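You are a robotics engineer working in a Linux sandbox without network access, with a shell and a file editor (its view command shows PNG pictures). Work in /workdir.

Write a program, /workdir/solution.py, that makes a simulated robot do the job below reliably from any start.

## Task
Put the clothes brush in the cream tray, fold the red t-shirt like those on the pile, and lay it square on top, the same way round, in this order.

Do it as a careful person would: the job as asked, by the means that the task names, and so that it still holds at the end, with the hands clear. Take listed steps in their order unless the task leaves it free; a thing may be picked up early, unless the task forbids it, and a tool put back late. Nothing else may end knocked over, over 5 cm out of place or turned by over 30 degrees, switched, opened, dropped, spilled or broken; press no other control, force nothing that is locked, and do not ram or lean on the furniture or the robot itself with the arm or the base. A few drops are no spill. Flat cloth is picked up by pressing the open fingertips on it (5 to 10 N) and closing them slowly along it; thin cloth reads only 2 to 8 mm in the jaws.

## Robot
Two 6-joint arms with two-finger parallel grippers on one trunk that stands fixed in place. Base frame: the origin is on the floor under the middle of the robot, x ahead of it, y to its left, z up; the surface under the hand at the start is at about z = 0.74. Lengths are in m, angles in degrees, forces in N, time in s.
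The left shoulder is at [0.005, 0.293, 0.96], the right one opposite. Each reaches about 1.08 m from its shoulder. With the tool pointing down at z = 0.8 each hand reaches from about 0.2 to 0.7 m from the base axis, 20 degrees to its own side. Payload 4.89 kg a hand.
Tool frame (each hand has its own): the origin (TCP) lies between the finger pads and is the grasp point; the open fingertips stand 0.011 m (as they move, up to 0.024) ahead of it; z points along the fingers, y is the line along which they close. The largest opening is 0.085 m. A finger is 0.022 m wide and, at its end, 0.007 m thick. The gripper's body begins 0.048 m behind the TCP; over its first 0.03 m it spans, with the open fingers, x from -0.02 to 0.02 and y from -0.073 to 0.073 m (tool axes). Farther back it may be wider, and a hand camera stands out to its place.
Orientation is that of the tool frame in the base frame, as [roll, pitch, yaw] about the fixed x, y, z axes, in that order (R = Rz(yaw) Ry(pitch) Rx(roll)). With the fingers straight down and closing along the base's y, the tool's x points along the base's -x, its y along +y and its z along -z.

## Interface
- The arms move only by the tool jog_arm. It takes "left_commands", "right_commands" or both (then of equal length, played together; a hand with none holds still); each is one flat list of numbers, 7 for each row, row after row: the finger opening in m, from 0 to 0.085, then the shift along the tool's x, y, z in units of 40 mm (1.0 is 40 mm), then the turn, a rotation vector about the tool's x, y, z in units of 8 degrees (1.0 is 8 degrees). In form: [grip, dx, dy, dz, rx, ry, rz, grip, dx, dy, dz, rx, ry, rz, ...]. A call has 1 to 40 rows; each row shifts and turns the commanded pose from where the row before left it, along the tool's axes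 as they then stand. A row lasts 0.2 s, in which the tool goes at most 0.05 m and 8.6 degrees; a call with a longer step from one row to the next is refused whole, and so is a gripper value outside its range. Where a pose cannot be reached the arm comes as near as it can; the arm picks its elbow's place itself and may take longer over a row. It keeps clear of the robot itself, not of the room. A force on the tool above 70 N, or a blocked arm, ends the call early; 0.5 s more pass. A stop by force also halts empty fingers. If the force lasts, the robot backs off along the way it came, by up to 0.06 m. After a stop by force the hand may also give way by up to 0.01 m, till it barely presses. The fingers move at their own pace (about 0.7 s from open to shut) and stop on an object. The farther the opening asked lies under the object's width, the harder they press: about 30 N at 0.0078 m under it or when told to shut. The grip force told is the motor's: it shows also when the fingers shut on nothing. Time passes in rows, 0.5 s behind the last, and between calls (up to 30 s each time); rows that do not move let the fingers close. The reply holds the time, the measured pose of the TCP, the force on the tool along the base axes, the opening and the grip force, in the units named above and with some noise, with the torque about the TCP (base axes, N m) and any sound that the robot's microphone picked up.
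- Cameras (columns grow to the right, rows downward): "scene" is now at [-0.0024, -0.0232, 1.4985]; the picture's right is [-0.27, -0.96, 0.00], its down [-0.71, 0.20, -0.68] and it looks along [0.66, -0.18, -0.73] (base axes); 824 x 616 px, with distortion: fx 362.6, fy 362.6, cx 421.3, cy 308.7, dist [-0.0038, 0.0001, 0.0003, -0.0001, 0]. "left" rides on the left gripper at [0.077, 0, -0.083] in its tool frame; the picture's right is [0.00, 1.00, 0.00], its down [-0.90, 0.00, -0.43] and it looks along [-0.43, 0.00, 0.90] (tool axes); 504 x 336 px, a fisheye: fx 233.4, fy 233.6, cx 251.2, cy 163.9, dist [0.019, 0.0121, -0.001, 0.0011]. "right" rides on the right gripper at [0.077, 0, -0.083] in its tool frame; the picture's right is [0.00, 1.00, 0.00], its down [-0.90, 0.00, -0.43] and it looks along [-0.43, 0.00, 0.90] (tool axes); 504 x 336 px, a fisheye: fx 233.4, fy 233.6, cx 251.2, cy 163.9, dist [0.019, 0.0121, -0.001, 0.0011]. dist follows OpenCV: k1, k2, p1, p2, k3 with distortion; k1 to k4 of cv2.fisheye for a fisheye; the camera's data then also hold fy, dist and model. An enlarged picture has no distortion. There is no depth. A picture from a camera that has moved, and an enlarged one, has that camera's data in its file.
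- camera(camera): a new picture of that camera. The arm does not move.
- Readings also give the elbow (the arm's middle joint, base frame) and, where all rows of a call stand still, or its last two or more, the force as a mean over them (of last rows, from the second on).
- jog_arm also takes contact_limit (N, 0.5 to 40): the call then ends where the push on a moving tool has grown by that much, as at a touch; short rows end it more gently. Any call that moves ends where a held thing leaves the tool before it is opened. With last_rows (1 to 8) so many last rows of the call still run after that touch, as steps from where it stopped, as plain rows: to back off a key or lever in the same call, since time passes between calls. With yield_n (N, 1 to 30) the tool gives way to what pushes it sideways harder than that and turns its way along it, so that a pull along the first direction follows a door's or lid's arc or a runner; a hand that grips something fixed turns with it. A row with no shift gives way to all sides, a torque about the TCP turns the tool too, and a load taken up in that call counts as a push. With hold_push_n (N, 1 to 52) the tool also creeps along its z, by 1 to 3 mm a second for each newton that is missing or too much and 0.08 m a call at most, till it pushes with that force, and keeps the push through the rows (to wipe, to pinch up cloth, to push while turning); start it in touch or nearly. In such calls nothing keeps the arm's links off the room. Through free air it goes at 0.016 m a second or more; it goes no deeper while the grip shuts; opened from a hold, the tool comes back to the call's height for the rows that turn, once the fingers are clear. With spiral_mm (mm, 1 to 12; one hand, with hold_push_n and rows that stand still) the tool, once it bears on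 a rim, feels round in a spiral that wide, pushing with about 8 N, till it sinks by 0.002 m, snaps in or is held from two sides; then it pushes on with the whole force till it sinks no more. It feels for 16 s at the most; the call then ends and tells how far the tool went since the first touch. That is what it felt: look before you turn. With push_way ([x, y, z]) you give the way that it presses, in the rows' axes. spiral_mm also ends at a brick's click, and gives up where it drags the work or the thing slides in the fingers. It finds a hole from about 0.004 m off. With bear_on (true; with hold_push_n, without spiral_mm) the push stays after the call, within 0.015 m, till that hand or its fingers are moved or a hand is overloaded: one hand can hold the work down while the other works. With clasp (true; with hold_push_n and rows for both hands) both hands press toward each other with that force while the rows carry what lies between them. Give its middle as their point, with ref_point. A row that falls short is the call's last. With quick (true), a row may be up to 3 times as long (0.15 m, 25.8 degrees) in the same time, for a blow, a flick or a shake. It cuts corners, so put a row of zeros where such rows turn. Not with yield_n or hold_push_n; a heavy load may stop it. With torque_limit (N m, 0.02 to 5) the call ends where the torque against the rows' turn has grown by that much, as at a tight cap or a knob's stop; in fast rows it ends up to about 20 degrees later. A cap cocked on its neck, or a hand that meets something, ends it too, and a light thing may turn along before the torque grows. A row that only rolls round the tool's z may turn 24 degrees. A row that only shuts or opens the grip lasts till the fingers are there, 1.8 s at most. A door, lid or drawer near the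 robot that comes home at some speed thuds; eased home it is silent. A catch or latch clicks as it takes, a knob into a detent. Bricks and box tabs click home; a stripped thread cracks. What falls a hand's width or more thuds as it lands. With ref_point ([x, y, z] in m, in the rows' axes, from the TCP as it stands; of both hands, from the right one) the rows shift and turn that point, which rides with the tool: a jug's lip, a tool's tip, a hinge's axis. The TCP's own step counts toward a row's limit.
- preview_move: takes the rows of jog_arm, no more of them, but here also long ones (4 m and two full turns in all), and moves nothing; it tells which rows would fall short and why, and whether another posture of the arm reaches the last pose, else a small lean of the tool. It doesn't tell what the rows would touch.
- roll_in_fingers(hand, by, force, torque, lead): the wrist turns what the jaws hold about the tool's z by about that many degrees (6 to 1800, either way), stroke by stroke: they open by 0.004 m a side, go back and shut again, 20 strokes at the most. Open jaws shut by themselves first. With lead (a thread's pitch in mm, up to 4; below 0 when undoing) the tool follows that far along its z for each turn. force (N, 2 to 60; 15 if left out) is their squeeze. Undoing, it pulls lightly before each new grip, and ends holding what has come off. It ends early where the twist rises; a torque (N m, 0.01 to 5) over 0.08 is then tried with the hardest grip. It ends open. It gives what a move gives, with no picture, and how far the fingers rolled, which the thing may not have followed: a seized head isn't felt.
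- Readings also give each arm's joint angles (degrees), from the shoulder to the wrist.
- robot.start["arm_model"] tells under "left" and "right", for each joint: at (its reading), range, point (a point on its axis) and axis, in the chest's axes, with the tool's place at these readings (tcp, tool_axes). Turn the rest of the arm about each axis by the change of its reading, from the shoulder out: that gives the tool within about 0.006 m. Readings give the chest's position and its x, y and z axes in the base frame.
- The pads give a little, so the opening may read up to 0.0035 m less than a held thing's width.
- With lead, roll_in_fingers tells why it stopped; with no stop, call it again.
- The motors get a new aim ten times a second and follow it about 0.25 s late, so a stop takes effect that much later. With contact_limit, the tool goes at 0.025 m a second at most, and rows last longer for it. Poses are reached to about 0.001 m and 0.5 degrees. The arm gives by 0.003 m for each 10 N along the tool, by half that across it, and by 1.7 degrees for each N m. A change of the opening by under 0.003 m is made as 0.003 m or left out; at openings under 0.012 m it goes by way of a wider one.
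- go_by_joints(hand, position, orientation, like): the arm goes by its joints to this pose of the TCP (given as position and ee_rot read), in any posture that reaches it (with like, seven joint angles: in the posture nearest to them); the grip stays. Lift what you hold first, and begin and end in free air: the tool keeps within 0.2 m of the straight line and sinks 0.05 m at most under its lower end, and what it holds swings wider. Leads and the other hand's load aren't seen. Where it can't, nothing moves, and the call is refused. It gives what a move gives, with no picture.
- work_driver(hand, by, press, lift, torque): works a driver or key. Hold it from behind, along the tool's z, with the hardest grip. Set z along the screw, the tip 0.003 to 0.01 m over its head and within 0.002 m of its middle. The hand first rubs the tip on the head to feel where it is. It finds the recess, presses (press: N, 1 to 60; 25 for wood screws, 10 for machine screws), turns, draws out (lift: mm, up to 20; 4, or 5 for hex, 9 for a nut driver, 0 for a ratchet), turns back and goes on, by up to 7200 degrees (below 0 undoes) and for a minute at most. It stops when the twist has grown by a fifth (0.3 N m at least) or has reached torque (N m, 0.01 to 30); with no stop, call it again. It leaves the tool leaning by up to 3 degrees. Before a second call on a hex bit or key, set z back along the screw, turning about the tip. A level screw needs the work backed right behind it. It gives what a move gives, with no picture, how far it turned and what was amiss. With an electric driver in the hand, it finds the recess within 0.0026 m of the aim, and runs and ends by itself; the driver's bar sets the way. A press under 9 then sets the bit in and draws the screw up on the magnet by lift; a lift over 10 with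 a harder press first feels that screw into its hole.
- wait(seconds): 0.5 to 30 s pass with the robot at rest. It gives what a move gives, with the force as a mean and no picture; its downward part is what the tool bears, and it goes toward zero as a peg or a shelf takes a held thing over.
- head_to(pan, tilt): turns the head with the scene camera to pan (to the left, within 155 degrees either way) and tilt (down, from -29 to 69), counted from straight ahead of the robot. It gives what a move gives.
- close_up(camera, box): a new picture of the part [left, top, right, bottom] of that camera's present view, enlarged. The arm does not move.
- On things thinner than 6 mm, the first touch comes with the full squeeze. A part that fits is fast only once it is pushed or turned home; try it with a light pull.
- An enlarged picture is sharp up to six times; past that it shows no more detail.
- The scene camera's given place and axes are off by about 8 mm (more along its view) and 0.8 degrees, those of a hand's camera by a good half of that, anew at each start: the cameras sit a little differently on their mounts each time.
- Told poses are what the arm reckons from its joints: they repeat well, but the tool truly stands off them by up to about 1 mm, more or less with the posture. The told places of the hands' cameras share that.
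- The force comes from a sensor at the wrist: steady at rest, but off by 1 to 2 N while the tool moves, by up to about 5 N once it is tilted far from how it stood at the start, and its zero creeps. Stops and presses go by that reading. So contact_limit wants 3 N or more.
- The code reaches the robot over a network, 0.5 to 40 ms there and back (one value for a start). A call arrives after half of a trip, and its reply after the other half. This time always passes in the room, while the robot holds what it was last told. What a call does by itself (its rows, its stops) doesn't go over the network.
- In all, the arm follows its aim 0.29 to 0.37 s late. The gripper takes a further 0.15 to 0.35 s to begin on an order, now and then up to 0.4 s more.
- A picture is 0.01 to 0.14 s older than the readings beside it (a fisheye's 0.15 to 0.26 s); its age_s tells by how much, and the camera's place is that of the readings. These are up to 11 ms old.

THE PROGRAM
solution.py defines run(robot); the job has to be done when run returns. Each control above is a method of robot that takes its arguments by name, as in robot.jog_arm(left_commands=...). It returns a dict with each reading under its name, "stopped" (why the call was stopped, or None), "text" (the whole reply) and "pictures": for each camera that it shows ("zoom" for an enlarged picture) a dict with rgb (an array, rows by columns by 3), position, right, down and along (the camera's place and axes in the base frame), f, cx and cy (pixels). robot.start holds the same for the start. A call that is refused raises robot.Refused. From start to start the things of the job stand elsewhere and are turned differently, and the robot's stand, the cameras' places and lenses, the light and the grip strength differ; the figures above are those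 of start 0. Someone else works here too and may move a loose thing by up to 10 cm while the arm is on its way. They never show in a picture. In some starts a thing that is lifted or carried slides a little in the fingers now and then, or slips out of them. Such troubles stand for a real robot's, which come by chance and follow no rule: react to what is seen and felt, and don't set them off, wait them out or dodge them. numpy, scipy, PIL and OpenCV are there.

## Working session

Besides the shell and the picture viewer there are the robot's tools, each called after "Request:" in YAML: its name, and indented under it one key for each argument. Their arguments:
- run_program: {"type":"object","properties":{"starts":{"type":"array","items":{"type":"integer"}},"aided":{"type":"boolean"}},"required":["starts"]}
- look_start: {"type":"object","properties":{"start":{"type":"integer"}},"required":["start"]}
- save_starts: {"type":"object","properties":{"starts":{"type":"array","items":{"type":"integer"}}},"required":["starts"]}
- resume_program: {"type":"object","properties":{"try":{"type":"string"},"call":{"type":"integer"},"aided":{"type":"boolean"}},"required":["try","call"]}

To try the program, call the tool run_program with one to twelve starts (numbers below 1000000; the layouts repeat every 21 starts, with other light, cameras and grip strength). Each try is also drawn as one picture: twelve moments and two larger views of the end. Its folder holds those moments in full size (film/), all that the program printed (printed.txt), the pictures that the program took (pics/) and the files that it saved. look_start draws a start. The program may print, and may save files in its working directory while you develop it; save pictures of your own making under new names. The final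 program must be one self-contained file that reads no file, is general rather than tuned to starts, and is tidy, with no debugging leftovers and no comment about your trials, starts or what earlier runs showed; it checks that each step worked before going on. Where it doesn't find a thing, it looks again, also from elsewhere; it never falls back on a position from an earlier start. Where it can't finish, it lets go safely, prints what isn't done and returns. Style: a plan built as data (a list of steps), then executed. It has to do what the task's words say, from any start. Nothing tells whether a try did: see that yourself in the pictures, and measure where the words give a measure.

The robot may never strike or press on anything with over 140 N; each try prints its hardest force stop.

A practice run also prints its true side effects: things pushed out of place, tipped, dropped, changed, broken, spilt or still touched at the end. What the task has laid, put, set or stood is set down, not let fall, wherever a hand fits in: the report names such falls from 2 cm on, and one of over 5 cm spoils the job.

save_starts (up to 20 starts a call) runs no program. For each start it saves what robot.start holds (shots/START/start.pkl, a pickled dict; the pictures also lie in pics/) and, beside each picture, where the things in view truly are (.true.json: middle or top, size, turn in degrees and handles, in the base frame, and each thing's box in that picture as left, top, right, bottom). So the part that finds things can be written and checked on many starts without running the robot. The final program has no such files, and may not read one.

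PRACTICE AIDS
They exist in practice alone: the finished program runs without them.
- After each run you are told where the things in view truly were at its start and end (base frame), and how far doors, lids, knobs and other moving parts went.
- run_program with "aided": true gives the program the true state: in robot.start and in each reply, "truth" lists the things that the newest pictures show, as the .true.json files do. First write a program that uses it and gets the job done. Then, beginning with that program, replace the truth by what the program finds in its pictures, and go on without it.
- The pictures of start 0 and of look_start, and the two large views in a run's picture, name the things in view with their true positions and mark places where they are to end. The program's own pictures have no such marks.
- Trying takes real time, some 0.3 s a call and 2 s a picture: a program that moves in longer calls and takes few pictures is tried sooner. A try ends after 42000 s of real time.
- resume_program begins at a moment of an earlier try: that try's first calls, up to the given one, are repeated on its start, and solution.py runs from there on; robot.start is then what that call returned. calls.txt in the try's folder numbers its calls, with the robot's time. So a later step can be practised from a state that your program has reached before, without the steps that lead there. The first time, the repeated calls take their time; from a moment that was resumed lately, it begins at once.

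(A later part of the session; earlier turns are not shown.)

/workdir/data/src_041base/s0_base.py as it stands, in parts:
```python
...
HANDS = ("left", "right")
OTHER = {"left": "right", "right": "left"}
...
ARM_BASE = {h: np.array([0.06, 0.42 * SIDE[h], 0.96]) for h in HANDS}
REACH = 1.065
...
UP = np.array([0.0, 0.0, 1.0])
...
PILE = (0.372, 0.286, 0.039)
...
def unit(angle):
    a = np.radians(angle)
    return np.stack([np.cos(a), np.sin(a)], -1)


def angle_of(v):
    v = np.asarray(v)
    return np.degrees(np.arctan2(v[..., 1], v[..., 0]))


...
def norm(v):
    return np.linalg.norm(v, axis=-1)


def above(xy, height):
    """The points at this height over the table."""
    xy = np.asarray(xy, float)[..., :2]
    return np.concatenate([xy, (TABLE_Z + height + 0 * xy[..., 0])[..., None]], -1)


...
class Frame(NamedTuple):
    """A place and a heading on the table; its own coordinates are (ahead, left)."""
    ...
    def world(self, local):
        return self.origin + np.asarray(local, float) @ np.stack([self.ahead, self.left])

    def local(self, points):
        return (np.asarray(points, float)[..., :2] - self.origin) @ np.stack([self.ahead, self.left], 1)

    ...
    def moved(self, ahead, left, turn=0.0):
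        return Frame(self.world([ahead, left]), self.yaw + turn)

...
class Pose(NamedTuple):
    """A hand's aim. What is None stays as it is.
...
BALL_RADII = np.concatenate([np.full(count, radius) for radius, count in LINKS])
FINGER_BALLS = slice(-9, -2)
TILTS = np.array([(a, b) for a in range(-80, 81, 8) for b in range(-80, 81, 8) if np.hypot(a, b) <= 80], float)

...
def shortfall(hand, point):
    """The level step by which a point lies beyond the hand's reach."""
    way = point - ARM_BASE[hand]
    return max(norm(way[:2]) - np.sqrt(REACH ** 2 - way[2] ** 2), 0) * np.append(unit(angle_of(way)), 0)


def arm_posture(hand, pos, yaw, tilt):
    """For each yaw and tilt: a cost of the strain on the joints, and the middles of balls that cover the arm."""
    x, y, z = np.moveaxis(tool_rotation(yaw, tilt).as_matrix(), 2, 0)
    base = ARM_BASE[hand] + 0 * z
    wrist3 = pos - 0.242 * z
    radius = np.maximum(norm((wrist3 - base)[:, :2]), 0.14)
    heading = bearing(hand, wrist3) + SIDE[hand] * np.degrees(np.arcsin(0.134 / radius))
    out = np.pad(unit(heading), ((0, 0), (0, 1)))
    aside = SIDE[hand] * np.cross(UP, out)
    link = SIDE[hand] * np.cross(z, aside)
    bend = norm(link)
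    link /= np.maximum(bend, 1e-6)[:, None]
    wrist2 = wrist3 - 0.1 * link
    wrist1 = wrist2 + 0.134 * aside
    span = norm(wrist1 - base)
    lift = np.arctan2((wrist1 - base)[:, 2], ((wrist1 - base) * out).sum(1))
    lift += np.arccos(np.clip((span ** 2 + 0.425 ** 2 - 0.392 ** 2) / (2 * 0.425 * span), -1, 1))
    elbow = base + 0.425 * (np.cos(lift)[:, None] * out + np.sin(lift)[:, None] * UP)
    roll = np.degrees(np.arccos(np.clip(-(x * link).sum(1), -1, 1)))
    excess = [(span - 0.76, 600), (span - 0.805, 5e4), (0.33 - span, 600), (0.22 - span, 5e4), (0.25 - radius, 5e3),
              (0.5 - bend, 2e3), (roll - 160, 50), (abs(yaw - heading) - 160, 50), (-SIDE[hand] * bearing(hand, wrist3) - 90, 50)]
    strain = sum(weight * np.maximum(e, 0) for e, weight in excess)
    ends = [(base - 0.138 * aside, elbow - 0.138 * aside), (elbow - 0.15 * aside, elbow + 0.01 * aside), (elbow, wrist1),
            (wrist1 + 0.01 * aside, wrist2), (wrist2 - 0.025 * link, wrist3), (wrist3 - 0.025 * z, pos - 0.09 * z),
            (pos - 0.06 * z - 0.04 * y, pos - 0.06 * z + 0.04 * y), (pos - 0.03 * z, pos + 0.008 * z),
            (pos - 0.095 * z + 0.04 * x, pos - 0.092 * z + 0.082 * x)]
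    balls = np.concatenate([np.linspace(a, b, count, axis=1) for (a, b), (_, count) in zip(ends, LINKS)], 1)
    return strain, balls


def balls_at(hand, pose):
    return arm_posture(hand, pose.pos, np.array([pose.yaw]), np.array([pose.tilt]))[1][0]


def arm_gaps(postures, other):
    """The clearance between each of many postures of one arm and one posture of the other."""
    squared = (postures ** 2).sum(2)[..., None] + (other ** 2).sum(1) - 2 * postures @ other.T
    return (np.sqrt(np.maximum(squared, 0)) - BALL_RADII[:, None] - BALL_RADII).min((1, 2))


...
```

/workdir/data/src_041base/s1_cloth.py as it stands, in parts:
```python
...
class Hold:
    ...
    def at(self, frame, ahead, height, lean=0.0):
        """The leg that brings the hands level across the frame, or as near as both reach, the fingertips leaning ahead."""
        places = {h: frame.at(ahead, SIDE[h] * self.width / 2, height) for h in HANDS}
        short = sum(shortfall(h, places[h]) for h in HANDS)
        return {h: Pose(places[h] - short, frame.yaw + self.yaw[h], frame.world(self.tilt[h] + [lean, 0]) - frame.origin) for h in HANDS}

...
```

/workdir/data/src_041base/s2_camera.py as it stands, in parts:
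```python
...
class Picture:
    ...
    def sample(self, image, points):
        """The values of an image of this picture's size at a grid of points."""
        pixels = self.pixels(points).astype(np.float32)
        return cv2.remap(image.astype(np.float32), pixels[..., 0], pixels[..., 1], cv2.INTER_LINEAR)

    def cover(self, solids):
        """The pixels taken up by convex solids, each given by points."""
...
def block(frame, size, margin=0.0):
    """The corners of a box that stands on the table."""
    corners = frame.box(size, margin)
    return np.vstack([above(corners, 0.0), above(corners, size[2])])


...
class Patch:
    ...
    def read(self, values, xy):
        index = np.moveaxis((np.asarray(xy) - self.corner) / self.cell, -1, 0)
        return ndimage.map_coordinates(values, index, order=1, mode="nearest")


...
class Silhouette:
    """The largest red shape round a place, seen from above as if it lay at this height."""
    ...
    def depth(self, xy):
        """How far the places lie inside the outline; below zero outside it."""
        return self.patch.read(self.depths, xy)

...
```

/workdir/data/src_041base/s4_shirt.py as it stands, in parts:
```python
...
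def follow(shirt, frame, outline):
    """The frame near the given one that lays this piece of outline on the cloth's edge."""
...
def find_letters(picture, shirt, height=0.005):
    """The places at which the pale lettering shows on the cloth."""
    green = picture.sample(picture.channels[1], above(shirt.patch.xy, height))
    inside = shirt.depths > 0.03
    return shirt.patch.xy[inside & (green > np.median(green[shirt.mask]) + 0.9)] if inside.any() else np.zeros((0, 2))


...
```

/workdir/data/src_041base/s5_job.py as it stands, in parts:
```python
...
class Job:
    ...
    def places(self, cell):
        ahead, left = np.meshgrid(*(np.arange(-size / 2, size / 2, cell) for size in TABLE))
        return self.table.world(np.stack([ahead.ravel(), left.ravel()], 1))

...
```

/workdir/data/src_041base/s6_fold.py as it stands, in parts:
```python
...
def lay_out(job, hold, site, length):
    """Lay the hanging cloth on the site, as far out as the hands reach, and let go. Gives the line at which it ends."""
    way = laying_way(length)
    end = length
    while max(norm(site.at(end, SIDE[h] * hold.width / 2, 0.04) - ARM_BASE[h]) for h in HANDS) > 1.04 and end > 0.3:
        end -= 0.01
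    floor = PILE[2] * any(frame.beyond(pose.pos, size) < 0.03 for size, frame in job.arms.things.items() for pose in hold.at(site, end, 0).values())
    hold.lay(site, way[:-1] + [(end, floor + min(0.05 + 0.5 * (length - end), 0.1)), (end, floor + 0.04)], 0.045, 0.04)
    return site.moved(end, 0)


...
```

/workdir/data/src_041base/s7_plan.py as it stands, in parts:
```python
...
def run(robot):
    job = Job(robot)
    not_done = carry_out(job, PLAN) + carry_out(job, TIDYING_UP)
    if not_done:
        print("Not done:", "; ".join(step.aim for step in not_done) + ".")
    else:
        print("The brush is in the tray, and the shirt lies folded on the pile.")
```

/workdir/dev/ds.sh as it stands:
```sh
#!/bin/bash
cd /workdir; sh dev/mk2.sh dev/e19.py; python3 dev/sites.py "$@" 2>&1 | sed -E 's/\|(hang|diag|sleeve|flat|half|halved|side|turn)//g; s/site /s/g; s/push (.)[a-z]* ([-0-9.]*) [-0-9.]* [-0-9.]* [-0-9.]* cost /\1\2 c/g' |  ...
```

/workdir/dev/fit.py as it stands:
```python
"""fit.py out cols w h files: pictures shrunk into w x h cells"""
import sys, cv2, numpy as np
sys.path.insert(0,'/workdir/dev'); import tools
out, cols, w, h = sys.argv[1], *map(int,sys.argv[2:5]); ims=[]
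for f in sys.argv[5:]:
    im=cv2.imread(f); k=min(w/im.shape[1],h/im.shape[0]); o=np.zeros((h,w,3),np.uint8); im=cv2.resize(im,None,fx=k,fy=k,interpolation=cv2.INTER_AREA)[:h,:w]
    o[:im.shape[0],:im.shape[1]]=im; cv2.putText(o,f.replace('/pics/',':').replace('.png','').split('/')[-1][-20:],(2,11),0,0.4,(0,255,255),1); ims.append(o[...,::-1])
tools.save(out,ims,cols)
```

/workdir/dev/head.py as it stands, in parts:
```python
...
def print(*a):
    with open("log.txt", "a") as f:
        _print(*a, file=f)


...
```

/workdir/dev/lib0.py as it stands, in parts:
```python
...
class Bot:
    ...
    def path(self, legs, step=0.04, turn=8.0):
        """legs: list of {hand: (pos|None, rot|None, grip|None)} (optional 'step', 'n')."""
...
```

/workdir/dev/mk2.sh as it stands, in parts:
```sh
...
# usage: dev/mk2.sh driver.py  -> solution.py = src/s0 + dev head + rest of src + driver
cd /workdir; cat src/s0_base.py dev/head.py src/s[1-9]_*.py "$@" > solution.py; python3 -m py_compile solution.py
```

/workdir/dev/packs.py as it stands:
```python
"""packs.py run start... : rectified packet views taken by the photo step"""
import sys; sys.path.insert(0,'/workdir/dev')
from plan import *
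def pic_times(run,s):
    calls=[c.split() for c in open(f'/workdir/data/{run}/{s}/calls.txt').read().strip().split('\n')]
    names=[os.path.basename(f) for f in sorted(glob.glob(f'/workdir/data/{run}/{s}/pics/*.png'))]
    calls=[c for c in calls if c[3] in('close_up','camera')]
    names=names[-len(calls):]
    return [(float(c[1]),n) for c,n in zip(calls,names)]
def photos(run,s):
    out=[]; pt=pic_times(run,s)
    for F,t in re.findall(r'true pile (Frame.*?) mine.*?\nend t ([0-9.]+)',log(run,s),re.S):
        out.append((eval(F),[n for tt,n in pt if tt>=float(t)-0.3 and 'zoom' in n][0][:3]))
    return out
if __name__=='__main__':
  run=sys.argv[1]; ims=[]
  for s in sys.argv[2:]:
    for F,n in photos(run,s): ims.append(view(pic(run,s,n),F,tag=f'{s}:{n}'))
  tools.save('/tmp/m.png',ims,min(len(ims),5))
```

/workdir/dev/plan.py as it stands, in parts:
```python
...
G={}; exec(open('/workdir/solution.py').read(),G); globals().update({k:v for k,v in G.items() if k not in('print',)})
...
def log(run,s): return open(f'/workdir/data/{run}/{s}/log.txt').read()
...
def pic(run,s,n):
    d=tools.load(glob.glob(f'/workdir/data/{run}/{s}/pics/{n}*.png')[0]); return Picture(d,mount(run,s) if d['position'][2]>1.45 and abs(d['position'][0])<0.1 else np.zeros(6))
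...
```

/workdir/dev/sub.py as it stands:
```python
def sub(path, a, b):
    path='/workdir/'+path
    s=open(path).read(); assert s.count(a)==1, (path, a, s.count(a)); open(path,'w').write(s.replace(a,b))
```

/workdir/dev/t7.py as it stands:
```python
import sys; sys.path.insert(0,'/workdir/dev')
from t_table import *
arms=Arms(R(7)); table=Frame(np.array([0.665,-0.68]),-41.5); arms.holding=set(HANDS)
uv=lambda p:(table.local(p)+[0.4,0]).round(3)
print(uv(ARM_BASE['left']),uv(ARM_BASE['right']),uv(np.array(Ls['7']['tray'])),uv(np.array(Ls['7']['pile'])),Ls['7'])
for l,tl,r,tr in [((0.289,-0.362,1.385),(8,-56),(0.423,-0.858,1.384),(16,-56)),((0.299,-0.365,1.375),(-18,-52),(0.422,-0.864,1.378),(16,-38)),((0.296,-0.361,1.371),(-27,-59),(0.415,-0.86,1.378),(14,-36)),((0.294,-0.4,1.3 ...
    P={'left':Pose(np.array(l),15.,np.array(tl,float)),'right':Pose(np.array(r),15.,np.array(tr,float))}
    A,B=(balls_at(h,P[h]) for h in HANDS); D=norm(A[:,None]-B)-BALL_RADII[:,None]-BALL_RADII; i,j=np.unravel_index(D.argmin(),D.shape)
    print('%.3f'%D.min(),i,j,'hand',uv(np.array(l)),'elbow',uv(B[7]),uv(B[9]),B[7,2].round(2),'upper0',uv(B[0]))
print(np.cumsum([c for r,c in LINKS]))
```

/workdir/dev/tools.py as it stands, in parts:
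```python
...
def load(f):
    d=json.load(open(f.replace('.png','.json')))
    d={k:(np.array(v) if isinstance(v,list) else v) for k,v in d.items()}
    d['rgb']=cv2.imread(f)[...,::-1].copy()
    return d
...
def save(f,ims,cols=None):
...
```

```bash
cd /workdir && python3 dev/t7.py; python3 - <<'F'
import pickle,numpy as np
s=pickle.load(open('/workdir/shots/7/start.pkl','rb'))
m=s['arm_model']['right']; print(m if not isinstance(m,dict) else {k:v for k,v in m.items()})
print(s['right_elbow'],s['right_position'],s['right_joint angles'])
F
```

```text
[-0.782  0.423] [-0.225 -0.206] [0.168 0.512] [ 0.217 -0.342] {'a': -41.5, 'd': 0.5488941583861868, 'pile': [0.30129468889208577, -0.814939219643078], 'pile_yaw': -44.5, 'tray': [0.831, -0.143, 0.751], 'v0': 0.6735365919944506}
0.000 39 7 hand [-0.092 -0.011] elbow [-0.256 -0.04 ] [-0.302 -0.193] 1.38 upper0 [-0.186 -0.074]
0.028 39 7 hand [-0.083 -0.007] elbow [-0.217 -0.048] [-0.276 -0.197] 1.38 upper0 [-0.174 -0.078]
0.034 39 7 hand [-0.088 -0.006] elbow [-0.215 -0.049] [-0.274 -0.197] 1.38 upper0 [-0.174 -0.078]
0.010 39 7 hand [-0.063 -0.036] elbow [-0.246 -0.043] [-0.293 -0.196] 1.38 upper0 [-0.186 -0.074]
0.059 31 7 hand [-0.076  0.008] elbow [-0.032 -0.14 ] [-0.108 -0.281] 1.36 upper0 [-0.16  -0.084]
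[ 7 10 19 23 26 31 35 38 40]
{'at': [-88.54, 3.45, 0.0, 100.58, 103.94, 89.96, -88.47], 'range': [[-170.0, 170.0], [-95.0, 112.0], [0.0, 0.0], [2.0, 164.0], [-66.0, 273.0], [-170.0, 170.0], [-175.0, 175.0]], 'point': [[0.06, -0.42, 0.0], [0.198, -0.4165, 0.0], [0.198, -0.4165, 0.0], [0.0677, -0.4454, 0.4242], [0.0774, -0.8256, 0.3292], [0.2043, -0.8223, 0.3292], [0.2069, -0.9221, 0.229]], 'axis': [[0.0, 0.0, 1.0], [0.9997, 0.0255, 0.0], [0.0, 0.0, 0.0], [0.9997, 0.0255, 0.0], [-0.9997, -0.0255, 0.0], [-0.0255, 0.9997, 0.0017], [0.0007, 0.0017, -1.0]], 'slides': [False, False, False, False, False, False, False], 'tcp': [0.207, -0.9219, 0.087], 'tool_axes': [[-1.0, 0.0011, -0.0007], [0.0011, 1.0, 0.0017], [0.0007, 0.0017, -1.0]]}
[0.0681, -0.4449, 1.3841] [0.2074, -0.9219, 1.047] [-88.5, 3.5, 0.0, 100.6, 103.9, 90.0, -88.5]
```

```bash
cd /workdir && cat > dev/t9.py <<'F'
import sys,re; sys.path.insert(0,'/workdir/dev')
from t_table import *
for f in sorted(glob.glob('/workdir/data/0*/*/log.txt')):
    if len(sys.argv)>1 and f.split('/')[3] not in sys.argv[1:]: continue
    T=open(f).read()
    for m in re.finditer(r'STOPPED ([\d.]+) ([^\n]*other arm[^\n]*)\n(?:[^\n]*\n){0,2}?failed t \1 [^|]*\| l (\[.*?\]) y(-?\d+) t(\[.*?\]).*?\| r (\[.*?\]) y(-?\d+) t(\[.*?\])',T):
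        g=m.groups(); P={'left':Pose(np.array(eval(g[2])),float(g[3]),np.array(eval(g[4]))),'right':Pose(np.array(eval(g[5])),float(g[6]),np.array(eval(g[7])))}
        A,B=(balls_at(h,P[h]) for h in HANDS); D=norm(A[:,None]-B)-BALL_RADII[:,None]-BALL_RADII
        o=np.argsort(D.ravel())[:4]
        print(f.split('/')[3:5],g[0],[(int(k//40),int(k%40),round(float(D.ravel()[k]),3)) for k in o],g[2:],re.findall(r'short by [\d.]+ m and [\d.]+',g[1]))
F
python3 dev/t9.py
```

```text
['037', '91'] 129.6 [(39, 7, 0.033), (39, 5, 0.037), (39, 6, 0.045), (38, 7, 0.052)] ('[0.365, -0.326, 1.287]', '1', '[18.0, -27.0]', '[0.452, -0.841, 1.176]', '19', '[6.0, 0.0]') ['short by 0.012 m and 2.0', 'short by 0.025 m and 1.0']
['037', '91'] 216.8 [(29, 7, 0.01), (28, 7, 0.012), (29, 6, 0.02), (30, 7, 0.023)] ('[0.262, -0.507, 1.375]', '40', '[-16.0, -72.0]', '[0.552, -0.873, 1.38]', '40', '[40.0, -54.0]') ['short by 0.004 m and 6.0']
['037', '91'] 317.4 [(28, 7, 0.016), (29, 7, 0.021), (27, 7, 0.026), (24, 7, 0.027)] ('[0.269, -0.522, 1.348]', '40', '[-16.0, -72.0]', '[0.545, -0.875, 1.362]', '40', '[40.0, -51.0]') ['short by 0.01 m and 3.0']
['038', '112'] 172.9 [(39, 7, 0.028), (34, 7, 0.037), (39, 6, 0.04), (33, 7, 0.047)] ('[0.299, -0.365, 1.375]', '15', '[-18.0, -52.0]', '[0.422, -0.864, 1.378]', '15', '[16.0, -38.0]') ['short by 0.002 m and 4.0']
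['038', '112'] 430.1 [(31, 7, 0.055), (37, 4, 0.059), (31, 5, 0.061), (31, 6, 0.068)] ('[0.314, -0.359, 1.273]', '7', '[9.0, -30.0]', '[0.393, -0.933, 1.28]', '10', '[-0.0, 0.0]') ['short by 0.025 m and 4.0']
['038', '133'] 418.8 [(39, 7, 0.034), (34, 7, 0.038), (33, 7, 0.048), (39, 6, 0.048)] ('[0.296, -0.361, 1.371]', '15', '[-27.0, -59.0]', '[0.415, -0.86, 1.378]', '15', '[14.0, -36.0]') ['short by 0.002 m and 3.0', 'short by 0.002 m and 4.0']
```

```bash
cd /workdir && cat dev/sub.py && python3 - <<'F'
import sys; sys.path.insert(0,'dev')
from sub import sub
sub('src/s0_base.py','''FINGER_BALLS = slice(-9, -2)
''','''# The other arm has to give the upper arm a wider berth than its size.
BERTHS = BALL_RADII + 0.025 * (np.arange(len(BALL_RADII)) < 8)
FINGER_BALLS = slice(-9, -2)
''')
sub('src/s0_base.py','''- BALL_RADII[:, None] - BALL_RADII).min((1, 2))''','''- BERTHS[:, None] - BERTHS).min((1, 2))''')
sub('src/s0_base.py','''def arm_posture(''','''def intrusion(hand, point):
    """The level step by which a point lies within the sweep of the other arm's elbow."""
    way = ARM_BASE[OTHER[hand]] + 0.425 * UP - point
    return max(np.sqrt(max(0.29 ** 2 - way[2] ** 2, 0)) - norm(way[:2]), 0) * np.append(unit(angle_of(way)), 0)


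def arm_posture(''')
sub('src/s1_cloth.py','short = sum(shortfall(h, places[h]) for h in HANDS)','short = sum(shortfall(h, places[h]) + intrusion(h, places[h]) for h in HANDS)')
sub('src/s6_fold.py','for h in HANDS) > 1.04 and end > 0.3:','for h in HANDS) > (1.04 if end > 0.51 else REACH) and end > 0.3:')
F
sh dev/ds.sh 7 217; grep "gap\|site\|push" /tmp/log7.txt /tmp/log217.txt | cut -c1-250
```

```text
def sub(path, a, b):
    path='/workdir/'+path
    s=open(path).read(); assert s.count(a)==1, (path, a, s.count(a)); open(path,'w').write(s.replace(a,b))
7 t 218 r-0.068 c2|s10|s206|s117|e0.46,0.00|s474|e0.50,0.00|s310|gap17@2/5|r0.358 c19|gap19@20/21|gap23@0/21|ov-0.17,0.18|r-0.290 c4 {}
217 t 218 r-0.068 c2|s9|s149|s120|e0.46,0.00|s426|e0.50,0.00|s132|r0.318 c13|gap-25@21/22|!!{'arms': 1}|gap5@0/21|ov-0.15,0.20|r-0.250 c6 {}
/tmp/log7.txt:push right -0.068 -0.000 0.0 30.0 cost 2
/tmp/log7.txt:   site 10 Frame(origin=array([ 0.649, -0.317]), yaw=-101.5)
/tmp/log7.txt:   site 206 Frame(origin=array([ 0.545, -0.344]), yaw=48.5)
/tmp/log7.txt:   site 117 Frame(origin=array([ 0.393, -0.651]), yaw=10)
/tmp/log7.txt:   site 474 Frame(origin=array([ 0.454, -0.605]), yaw=15)
/tmp/log7.txt:   site 310 Frame(origin=array([ 0.565, -0.503]), yaw=24.25)
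/tmp/log7.txt:-- gap17@2/5 [([0.45, -0.27, 0.8], -66, [47.0, -12.0]), ([0.66, -0.73, 0.81], -66, [35.0, 16.0])]
/tmp/log7.txt:push right 0.358 -0.029 0.0 20.0 cost 19
/tmp/log7.txt:-- gap19@20/21 [([0.24, -0.6, 1.07], -210, [-24.0, -74.0]), ([0.43, -0.79, 1.08], -45, [-29.0, -53.0])]
/tmp/log7.txt:-- gap23@0/21 [([0.25, -0.59, 1.07], -210, [-24.0, -73.0]), ([0.43, -0.78, 1.08], -45, [-27.0, -47.0])]
/tmp/log7.txt:push right -0.290 0.029 0.0 30.0 cost 4
/tmp/log217.txt:push right -0.068 -0.000 0.0 30.0 cost 2
/tmp/log217.txt:   site 9 Frame(origin=array([ 0.63 , -0.316]), yaw=-101.5)
/tmp/log217.txt:   site 149 Frame(origin=array([ 0.525, -0.344]), yaw=48.5)
/tmp/log217.txt:   site 120 Frame(origin=array([ 0.363, -0.64 ]), yaw=5)
/tmp/log217.txt:   site 426 Frame(origin=array([ 0.445, -0.593]), yaw=15)
/tmp/log217.txt:   site 132 Frame(origin=array([ 0.547, -0.523]), yaw=24.25)
/tmp/log217.txt:push right 0.318 -0.055 0.0 25.0 cost 13
/tmp/log217.txt:-- gap-25@21/22 [([0.2, -0.61, 1.07], -224, [-24.0, -74.0]), ([0.38, -0.8, 1.08], -44, [-29.0, -53.0])]
/tmp/log217.txt:-- gap5@0/21 [([0.21, -0.6, 1.07], -221, [-30.0, -74.0]), ([0.39, -0.78, 1.07], -45, [-29.0, -51.0])]
/tmp/log217.txt:push right -0.250 0.055 0.0 30.0 cost 6
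```

```bash
cd /workdir && for p in 035/63 037/84 038/105 038/116 037/95; do echo $p; grep -h "Could\|follow\|^check \|^push" data/$p/log.txt | cut -c1-150; done; cat data/040/126/printed.txt data/040/128/printed.txt | cut -c1-200; grep -c . data/040/126/calls.txt
```

```text
035/63
push right 0.398 -0.037 0.0 5.0 cost 29
   follow [-0.002  0.065 -1.632] 0.0066
check [-0.037  0.035] turn -12.8 overhang 0.00000 pleats 0.000000
Could not get the shirt square on the pile: the shirt does not lie square on the pile.
push right -0.405 0.037 0.0 30.0 cost 3
push right 0.030 0.023 0.0 15.0 cost 18
Could not lay the shirt flat: a move was cut short (out of reach).
push right 0.388 -0.019 0.0 10.0 cost 23
   follow [-0.032  0.095 -8.667] 0.0026
check [-0.035  0.009] turn -12.7 overhang 0.00000 pleats 0.000000
push right -0.404 0.006 0.0 30.0 cost 3
push right 0.026 0.015 0.0 10.0 cost 27
push right 0.017 0.014 0.0 10.0 cost 24
push right 0.020 0.014 0.0 10.0 cost 24
Could not push the pile back to its place: the pile does not slide to its place.
push right 0.020 0.014 0.0 10.0 cost 24
push right 0.020 0.013 0.0 10.0 cost 24
push right 0.020 0.014 0.0 10.0 cost 24
push right 0.020 0.013 0.0 10.0 cost 24
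Could not push the pile back to its place: the pile does not slide to its place.
push right 0.020 0.014 0.0 10.0 cost 24
push right 0.020 0.013 0.0 10.0 cost 24
push right 0.020 0.014 0.0 10.0 cost 24
push right 0.020 0.013 0.0 10.0 cost 24
Could not push the pile back to its place: the pile does not slide to its place.
037/84
push right 0.400 -0.030 0.0 5.0 cost 31
push left -0.016 0.012 0.0 30.0 cost 2
push right 0.032 0.005 0.0 30.0 cost 4
   follow [-0.005  0.039 -0.557] 0.0066
Could not get the shirt square on the pile: the shirt's print does not show on top.
push right -0.399 0.035 0.0 30.0 cost 4
push right 0.393 -0.029 0.0 0.0 cost 33
   follow [ -0.029   0.09  -11.323] 0.0020
check [-0.019  0.007] turn -5.2 overhang 0.00000 pleats 0.000067
push right -0.411 0.007 0.0 30.0 cost 3
038/105
push right -0.051 0.000 0.0 30.0 cost 1
push right 0.442 -0.035 0.0 0.0 cost 42
   follow [-0.007  0.105 -8.886] 0.0053
check [-0.034  0.034] turn -9.2 overhang 0.00000 pleats 0.000000
Could not get the shirt square on the pile: the shirt does not lie square on the pile.
push right -0.462 0.024 0.0 30.0 cost 4
push right 0.439 -0.010 0.0 0.0 cost 36
   follow [-0.009  0.087 -5.843] 0.0072
check [-0.036  0.024] turn -16.2 overhang 0.00000 pleats 0.000000
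push right -0.412 0.013 0.0 30.0 cost 3
038/116
push right -0.079 -0.023 0.0 30.0 cost 3
push right 0.324 0.015 12.0 0.0 cost 107
   follow [-0.009  0.032 -0.678] 0.0012
check [-0.028  0.008] turn 0.3 overhang 0.00000 pleats 0.000000
push right -0.255 0.015 0.0 15.0 cost 26
037/95
push right -0.076 -0.023 0.0 30.0 cost 3
push right 0.311 -0.006 12.0 0.0 cost 103
push left -0.018 -0.018 0.0 30.0 cost 3
push right 0.020 -0.012 0.0 25.0 cost 27
push left -0.021 0.002 0.0 30.0 cost 2
Could not bring the pile within reach of both hands: the pile does not slide to its place.
push right 0.025 -0.006 0.0 15.0 cost 26
push left -0.023 0.008 0.0 30.0 cost 2
push right 0.026 -0.006 0.0 10.0 cost 25
push left -0.022 0.008 0.0 30.0 cost 2
Could not bring the pile within reach of both hands: the pile does not slide to its place.
push right 0.025 -0.006 0.0 10.0 cost 32
push left -0.020 0.008 0.0 30.0 cost 2
push right 0.027 -0.008 0.0 5.0 cost 40
push left -0.020 0.009 0.0 30.0 cost 2
Could not bring the pile within reach of both hands: the pile does not slide to its place.
push right -0.217 0.004 0.0 30.0 cost 3
Could not fold the shirt's sides under and lay it on the pile: the shirt no longer lies as it was laid.
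Could not get the shirt square on the pile: the shirt does not lie square on the pile.
Could not open the shirt out: the right hand has lost the shirt.
The brush is in the tray, and the shirt lies folded on the pile.
Could not get the shirt square on the pile: the folded shirt is not smooth.
The brush is in the tray, and the shirt lies folded on the pile.
461
```

```bash
cd /workdir && cat > /tmp/fol.py <<'F'
import re,glob,numpy as np
ov={int(l.split()[0]):re.search(r'ov([-\d.,]+)',l)[1] for l in open('/tmp/before.txt')}
R=[]
for f in sorted(glob.glob('/workdir/data/03[34578]/*/log.txt')):
    T=open(f).read(); s=int(f.split('/')[4])
    for m in re.finditer(r'follow (\[.*?\]) ([\d.]+)(.*?)(?=follow|\Z)',T,re.S):
        c=re.search(r'\ncheck (\[.*?\] turn [-\d.]+)',m[3]); F=re.search(r'Could not[^:]*: ([^\n]{0,40})',m[3])
        R.append((s%21,f.split('/')[3],s,ov.get(s%21),m[1],m[2],c and c[1],F and F[1]))
for r in sorted(R,key=lambda r:r[:3]): print(*r)
F
python3 /tmp/fol.py
```

```text
0 033 42 0.06,0.03 [-0.011  0.035 -3.571] 0.0020 [-0.032  0.002] turn -3.9 None
0 035 63 0.06,0.03 [-0.002  0.065 -1.632] 0.0066 [-0.037  0.035] turn -12.8 the shirt does not lie square on the pil
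0 035 63 0.06,0.03 [-0.032  0.095 -8.667] 0.0026 [-0.035  0.009] turn -12.7 the pile does not slide to its place.
0 037 84 0.06,0.03 [-0.005  0.039 -0.557] 0.0066 None the shirt's print does not show on top.
0 037 84 0.06,0.03 [ -0.029   0.09  -11.323] 0.0020 [-0.019  0.007] turn -5.2 None
0 038 105 0.06,0.03 [-0.007  0.105 -8.886] 0.0053 [-0.034  0.034] turn -9.2 the shirt does not lie square on the pil
0 038 105 0.06,0.03 [-0.009  0.087 -5.843] 0.0072 [-0.036  0.024] turn -16.2 None
1 033 43 -0.22,-0.23 [ 0. -0. -0.] 0.0007 [-0.024  0.008] turn -5.8 the folded shirt is not smooth.
1 035 64 -0.22,-0.23 [ 0.004 -0.03   2.986] 0.0023 [-0.017 -0.001] turn -2.9 None
1 037 85 -0.22,-0.23 [ 0.008 -0.044  3.769] 0.0027 [-0.031 -0.008] turn -7.1 None
2 035 65 -0.38,-0.30 [-0. -0.  0.] 0.0007 None the shirt's print does not show on top.
2 035 65 -0.38,-0.30 [ 0. -0.  0.] 0.0008 [-0.029  0.008] turn -10.3 None
3 034 45 -0.11,-0.10 [0.003 0.008 0.747] 0.0011 [-0.026  0.001] turn 8.0 None
3 035 66 -0.11,-0.10 [ 0. -0.  0.] 0.0027 [-0.027  0.013] turn -4.3 None
4 034 46 -0.10,-0.08 [0.004 0.006 0.475] 0.0024 [-0.038  0.008] turn -11.6 None
4 037 88 -0.10,-0.08 [ 0. -0.  0.] 0.0015 [-0.026  0.011] turn -4.6 None
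5 034 47 -0.40,-0.30 [-0. -0.  0.] 0.0008 [-0.023 -0.002] turn 6.6 forced.
5 035 68 -0.40,-0.30 [-0. -0.  0.] 0.0008 [-0.019  0.002] turn 1.0 None
6 034 48 -0.19,-0.16 [ 0. -0.  0.] 0.0020 [-0.024  0.008] turn -2.5 None
6 035 69 -0.19,-0.16 [ 0. -0.  0.] 0.0009 [-0.031  0.005] turn 2.3 None
6 037 90 -0.19,-0.16 [-0. -0.  0.] 0.0009 [-0.021  0.007] turn -0.0 None
8 033 50 -0.19,-0.19 [ 0. -0.  0.] 0.0007 [-0.024  0.003] turn 1.4 None
8 035 71 -0.19,-0.19 [ 0. -0.  0.] 0.0008 [-0.026  0.003] turn 8.8 the folded shirt is not smooth.
8 035 71 -0.19,-0.19 [ 0. -0.  0.] 0.0008 [-0.026  0.002] turn 6.0 None
8 038 92 -0.19,-0.19 [ 0. -0.  0.] 0.0006 [-0.028  0.006] turn 6.6 None
9 034 51 -0.32,-0.20 [-0. -0.  0.] 0.0007 [-0.023  0.008] turn -3.3 forced.
9 034 51 -0.32,-0.20 [-0. -0.  0.] 0.0009 [-0.021  0.004] turn -0.4 None
9 037 93 -0.32,-0.20 [-0. -0.  0.] 0.0008 [-0.023  0.003] turn -15.1 None
10 033 52 -0.17,-0.11 [ 0. -0. -0.] 0.0008 [-0.028 -0.005] turn -5.0 the folded shirt is not smooth.
10 038 94 -0.17,-0.11 [-0. -0.  0.] 0.0010 [-0.018  0.006] turn -4.4 None
11 033 53 0.04,-0.06 [ -0.026   0.059 -12.842] 0.0024 [-0.027  0.   ] turn -5.4 None
11 038 116 0.04,-0.06 [-0.009  0.032 -0.678] 0.0012 [-0.028  0.008] turn 0.3 None
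12 034 54 -0.08,-0.22 [ 0. -0.  0.] 0.0037 [-0.027  0.01 ] turn -0.9 None
12 035 75 -0.08,-0.22 [-0.006  0.015 -2.428] 0.0016 [-0.011 -0.005] turn 6.8 the folded shirt is not smooth.
12 037 96 -0.08,-0.22 [-0. -0.  0.] 0.0010 [-0.028  0.006] turn 2.3 None
13 034 55 -0.24,-0.14 [ 0. -0.  0.] 0.0011 [-0.022  0.003] turn 3.4 None
13 038 97 -0.24,-0.14 [ 0. -0. -0.] 0.0007 [-0.028  0.002] turn 2.8 the folded shirt is not smooth.
14 033 56 -0.30,-0.21 [ 0. -0.  0.] 0.0011 [-0.026  0.008] turn 8.7 None
14 037 98 -0.30,-0.21 [ 0. -0. -0.] 0.0010 [-0.02   0.004] turn -1.2 None
15 033 57 -0.18,-0.20 [-0. -0.  0.] 0.0008 [-0.035  0.003] turn 1.0 None
15 038 99 -0.18,-0.20 [-0. -0.  0.] 0.0007 [-0.017 -0.001] turn -0.5 None
16 033 58 -0.07,-0.06 [-0.003  0.022 -1.267] 0.0015 [-0.032  0.011] turn 0.2 None
16 038 100 -0.07,-0.06 [-0.008  0.086 -6.329] 0.0033 [-0.018  0.014] turn -2.9 None
17 033 59 -0.21,-0.18 [-0. -0.  0.] 0.0008 [-0.035  0.002] turn -2.5 None
18 033 60 -0.14,-0.22 [ 0.008 -0.026  5.775] 0.0013 [-0.028 -0.   ] turn 0.5 the folded shirt is not smooth.
18 038 102 -0.14,-0.22 [-0. -0.  0.] 0.0010 [-0.033  0.005] turn 8.5 None
19 035 82 -0.25,-0.24 [-0. -0.  0.] 0.0005 [-0.025  0.002] turn 4.2 None
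19 038 103 -0.25,-0.24 [-0. -0.  0.] 0.0009 [-0.014  0.006] turn 4.4 None
```

```bash
cd /workdir && cat > dev/st.py <<'F'
"""st.py cols w h run/start:step:nth[:k] ... : k-th zoom picture from the start of the nth time of a step"""
import sys; sys.path.insert(0,'/workdir/dev')
from packs import *
import subprocess
def step_pic(run,s,tag,n,k=0):
    t=[float(t) for t in re.findall(r'^== '+tag+r' ([0-9.]+)',log(run,s),re.M)][n]
    pt=[(tt,nm) for tt,nm in pic_times(run,s) if 'zoom' in nm]
    c=[nm for tt,nm in pt if tt>t+0.25]
    return f'/workdir/data/{run}/{s}/pics/'+pt[len(pt)-len(c)+k][1]
if __name__=='__main__':
    files=[]
    for a in sys.argv[4:]:
        s,tag,*n=a.split(':'); files.append(step_pic(*s.split('/'),tag,*map(int,n)))
    print(*[f.split('/')[4]+':'+f.split('/')[-1][:3] for f in files])
    subprocess.run(['python3','/workdir/dev/fit.py','/tmp/m.png',*sys.argv[1:4],*files])
F
python3 dev/st.py 4 450 340 035/63:fold_onto_pile:0 035/63:fold_onto_pile:1 037/84:fold_onto_pile:0 037/84:fold_onto_pile:1 038/105:fold_onto_pile:0 038/105:fold_onto_pile:1 038/105:check_halved:0 038/100:fold_onto_pile:0
```

```text
63:168 63:331 84:218 84:309 105:204 105:340 105:186 100:202
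```

View /tmp/m.png

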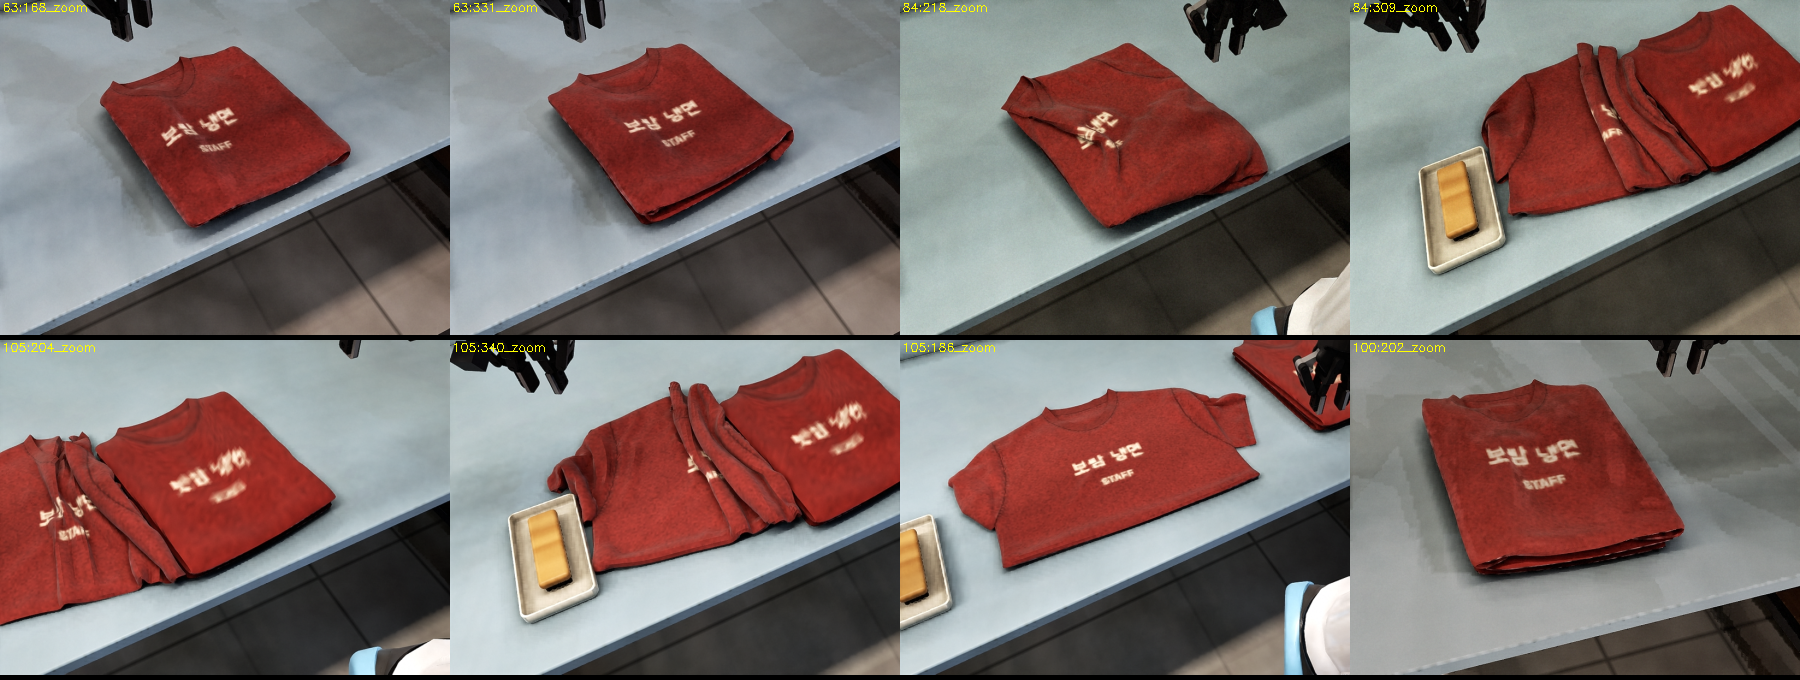

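```bash
cd /workdir && cat > dev/t_follow.py <<'F'
import sys; sys.path.insert(0,'/workdir/dev')
from packs import *
G['print']=lambda *a:None
def cases(run,s):
    T=log(run,s); pt=[(tt,nm) for tt,nm in pic_times(run,s) if 'zoom' in nm]
    for m in re.finditer(r'== check_halved ([\d.]+)((?:(?!== check_halved).)*?)follow (\[.*?\]).*?\npinch [^\n]* ([\d.]+)\n(.*?)(?=== check_halved|\Z)',T,re.S):
        site=eval(re.search(r'squared (Frame.*?\)) edge',m[2])[1]); th=float(re.search(r'\nhalved t ([\d.]+)',m[2])[1])
        a=[nm for tt,nm in pt if tt>=float(m[1])-0.05][0]; b=[nm for tt,nm in pt if tt<float(m[4])][-1]
        piles=[eval(x) for x in re.findall(r'box \[.*?\] contrast [\d.]+ (Frame.*\))',m[2])]
        c=re.search(r'\ncheck \[ *([-\d.]+) +([-\d.]+) *\]',m[5])
        yield site,pic(run,s,a[:3]),pic(run,s,b[:3]),piles,m[3],c and float(c[2])
ims=[]
for a in sys.argv[1:]:
  run,s=a.split('/')
  for site,p1,p2,piles,was,off in cases(run,s):
    S=lambda p,pile,mid:Silhouette(p,mid,p.cover([block(pile.moved(0.01,0),PILE,0.018)]),half=0.5)
    sh=S(p1,piles[0],site.world([.18,0])); letters=site.local(find_letters(p1,sh))
    fr=site.moved(0,np.percentile(letters[:,1],[2,98]).mean())
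    o=fr.local(sh.patch.xy[abs(sh.depths)<0.0012]); s2=S(p2,piles[-1],fr.world([.18,.2])); res=[]
    for keep in (o[:,1]>0.12,(o[:,1]>0.12)&((o[:,0]<0.06)|(o[:,1]<0.19))):
        try: f=follow(s2,fr,o[keep]); res.append((f,o[keep]))
        except Setback: res.append((fr,o[keep]))
    print(a,was,off,*[(fr.local(f.world([.16,.15]))-[.16,.15]).round(3).tolist()+[round(f.yaw-fr.yaw,1),round(abs(s2.depth(f.world(k))).mean(),4)] for f,k in res])
    F=fr.moved(0.18,0.25); cell=0.0015
    A,B=np.meshgrid(np.arange(.24,-.24,-cell),np.arange(.22,-.22,-cell),indexing='ij'); g=above(F.world(np.stack([A,B],-1)),0.005)
    im=np.stack([p2.sample(p2.data['rgb'][...,c],g) for c in range(3)],-1); im=(255*(im/255.)**.75).astype(np.uint8).copy()
    for (f,k),c in zip(res,((0,0,255),(0,255,0))):
        for x,y in F.local(f.world(k[::2])): cv2.circle(im,(int((.22-y)/cell),int((.24-x)/cell)),0,c,-1)
        for x,y in F.local(f.world([(.025,.15),(.285,.15)])): cv2.circle(im,(int((.22-y)/cell),int((.24-x)/cell)),3,c,-1)
    cv2.putText(im,'%s %s'%(s,off),(2,11),0,.4,(255,255,0),1); ims.append(im)
tools.save('/tmp/m.png',ims,6)
F
python3 dev/t_follow.py 033/42 035/63 037/84 038/105 038/100 033/58 033/53 038/116 037/85
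```

```text
033/42 [-0.011  0.035 -3.571] 0.002 [-0.009, 0.046, -3.2, 0.0055] [-0.004, 0.033, -3.6, 0.001]
035/63 [-0.002  0.065 -1.632] 0.035 [-0.015, 0.104, -3.0, 0.0056] [-0.009, 0.101, -5.2, 0.0024]
035/63 [-0.032  0.095 -8.667] 0.009 [-0.02, 0.104, 2.2, 0.0064] [-0.014, 0.07, -1.3, 0.004]
037/84 [-0.005  0.039 -0.557] None [-0.01, 0.07, -7.6, 0.0077] [-0.009, 0.069, -7.3, 0.0023]
037/84 [ -0.029   0.09  -11.323] 0.007 [0.0, 0.0, 0.0, 0.0298] [0.0, 0.067, -14.2, 0.0014]
038/105 [-0.007  0.105 -8.886] 0.034 [0.001, 0.11, -4.4, 0.0062] [0.005, 0.102, -6.3, 0.0026]
038/105 [-0.009  0.087 -5.843] 0.024 [0.002, 0.094, -7.6, 0.0043] [0.002, 0.092, -8.2, 0.0009]
038/100 [-0.008  0.086 -6.329] 0.014 [-0.002, 0.096, -0.4, 0.0078] [0.008, 0.086, -6.1, 0.0018]
033/58 [-0.003  0.022 -1.267] 0.011 [-0.0, 0.0, 0.0, 0.0206] [-0.0, 0.03, -3.1, 0.0015]
033/53 [ -0.026   0.059 -12.842] 0.0 [0.003, 0.02, -12.7, 0.0024] [0.006, 0.014, -13.5, 0.0008]
038/116 [-0.009  0.032 -0.678] 0.008 [-0.007, 0.03, -0.7, 0.0011] [-0.008, 0.032, -0.6, 0.0008]
037/85 [ 0.008 -0.044  3.769] -0.008 [-0.001, -0.034, -0.0, 0.0041] [-0.001, -0.035, 0.1, 0.0016]
```

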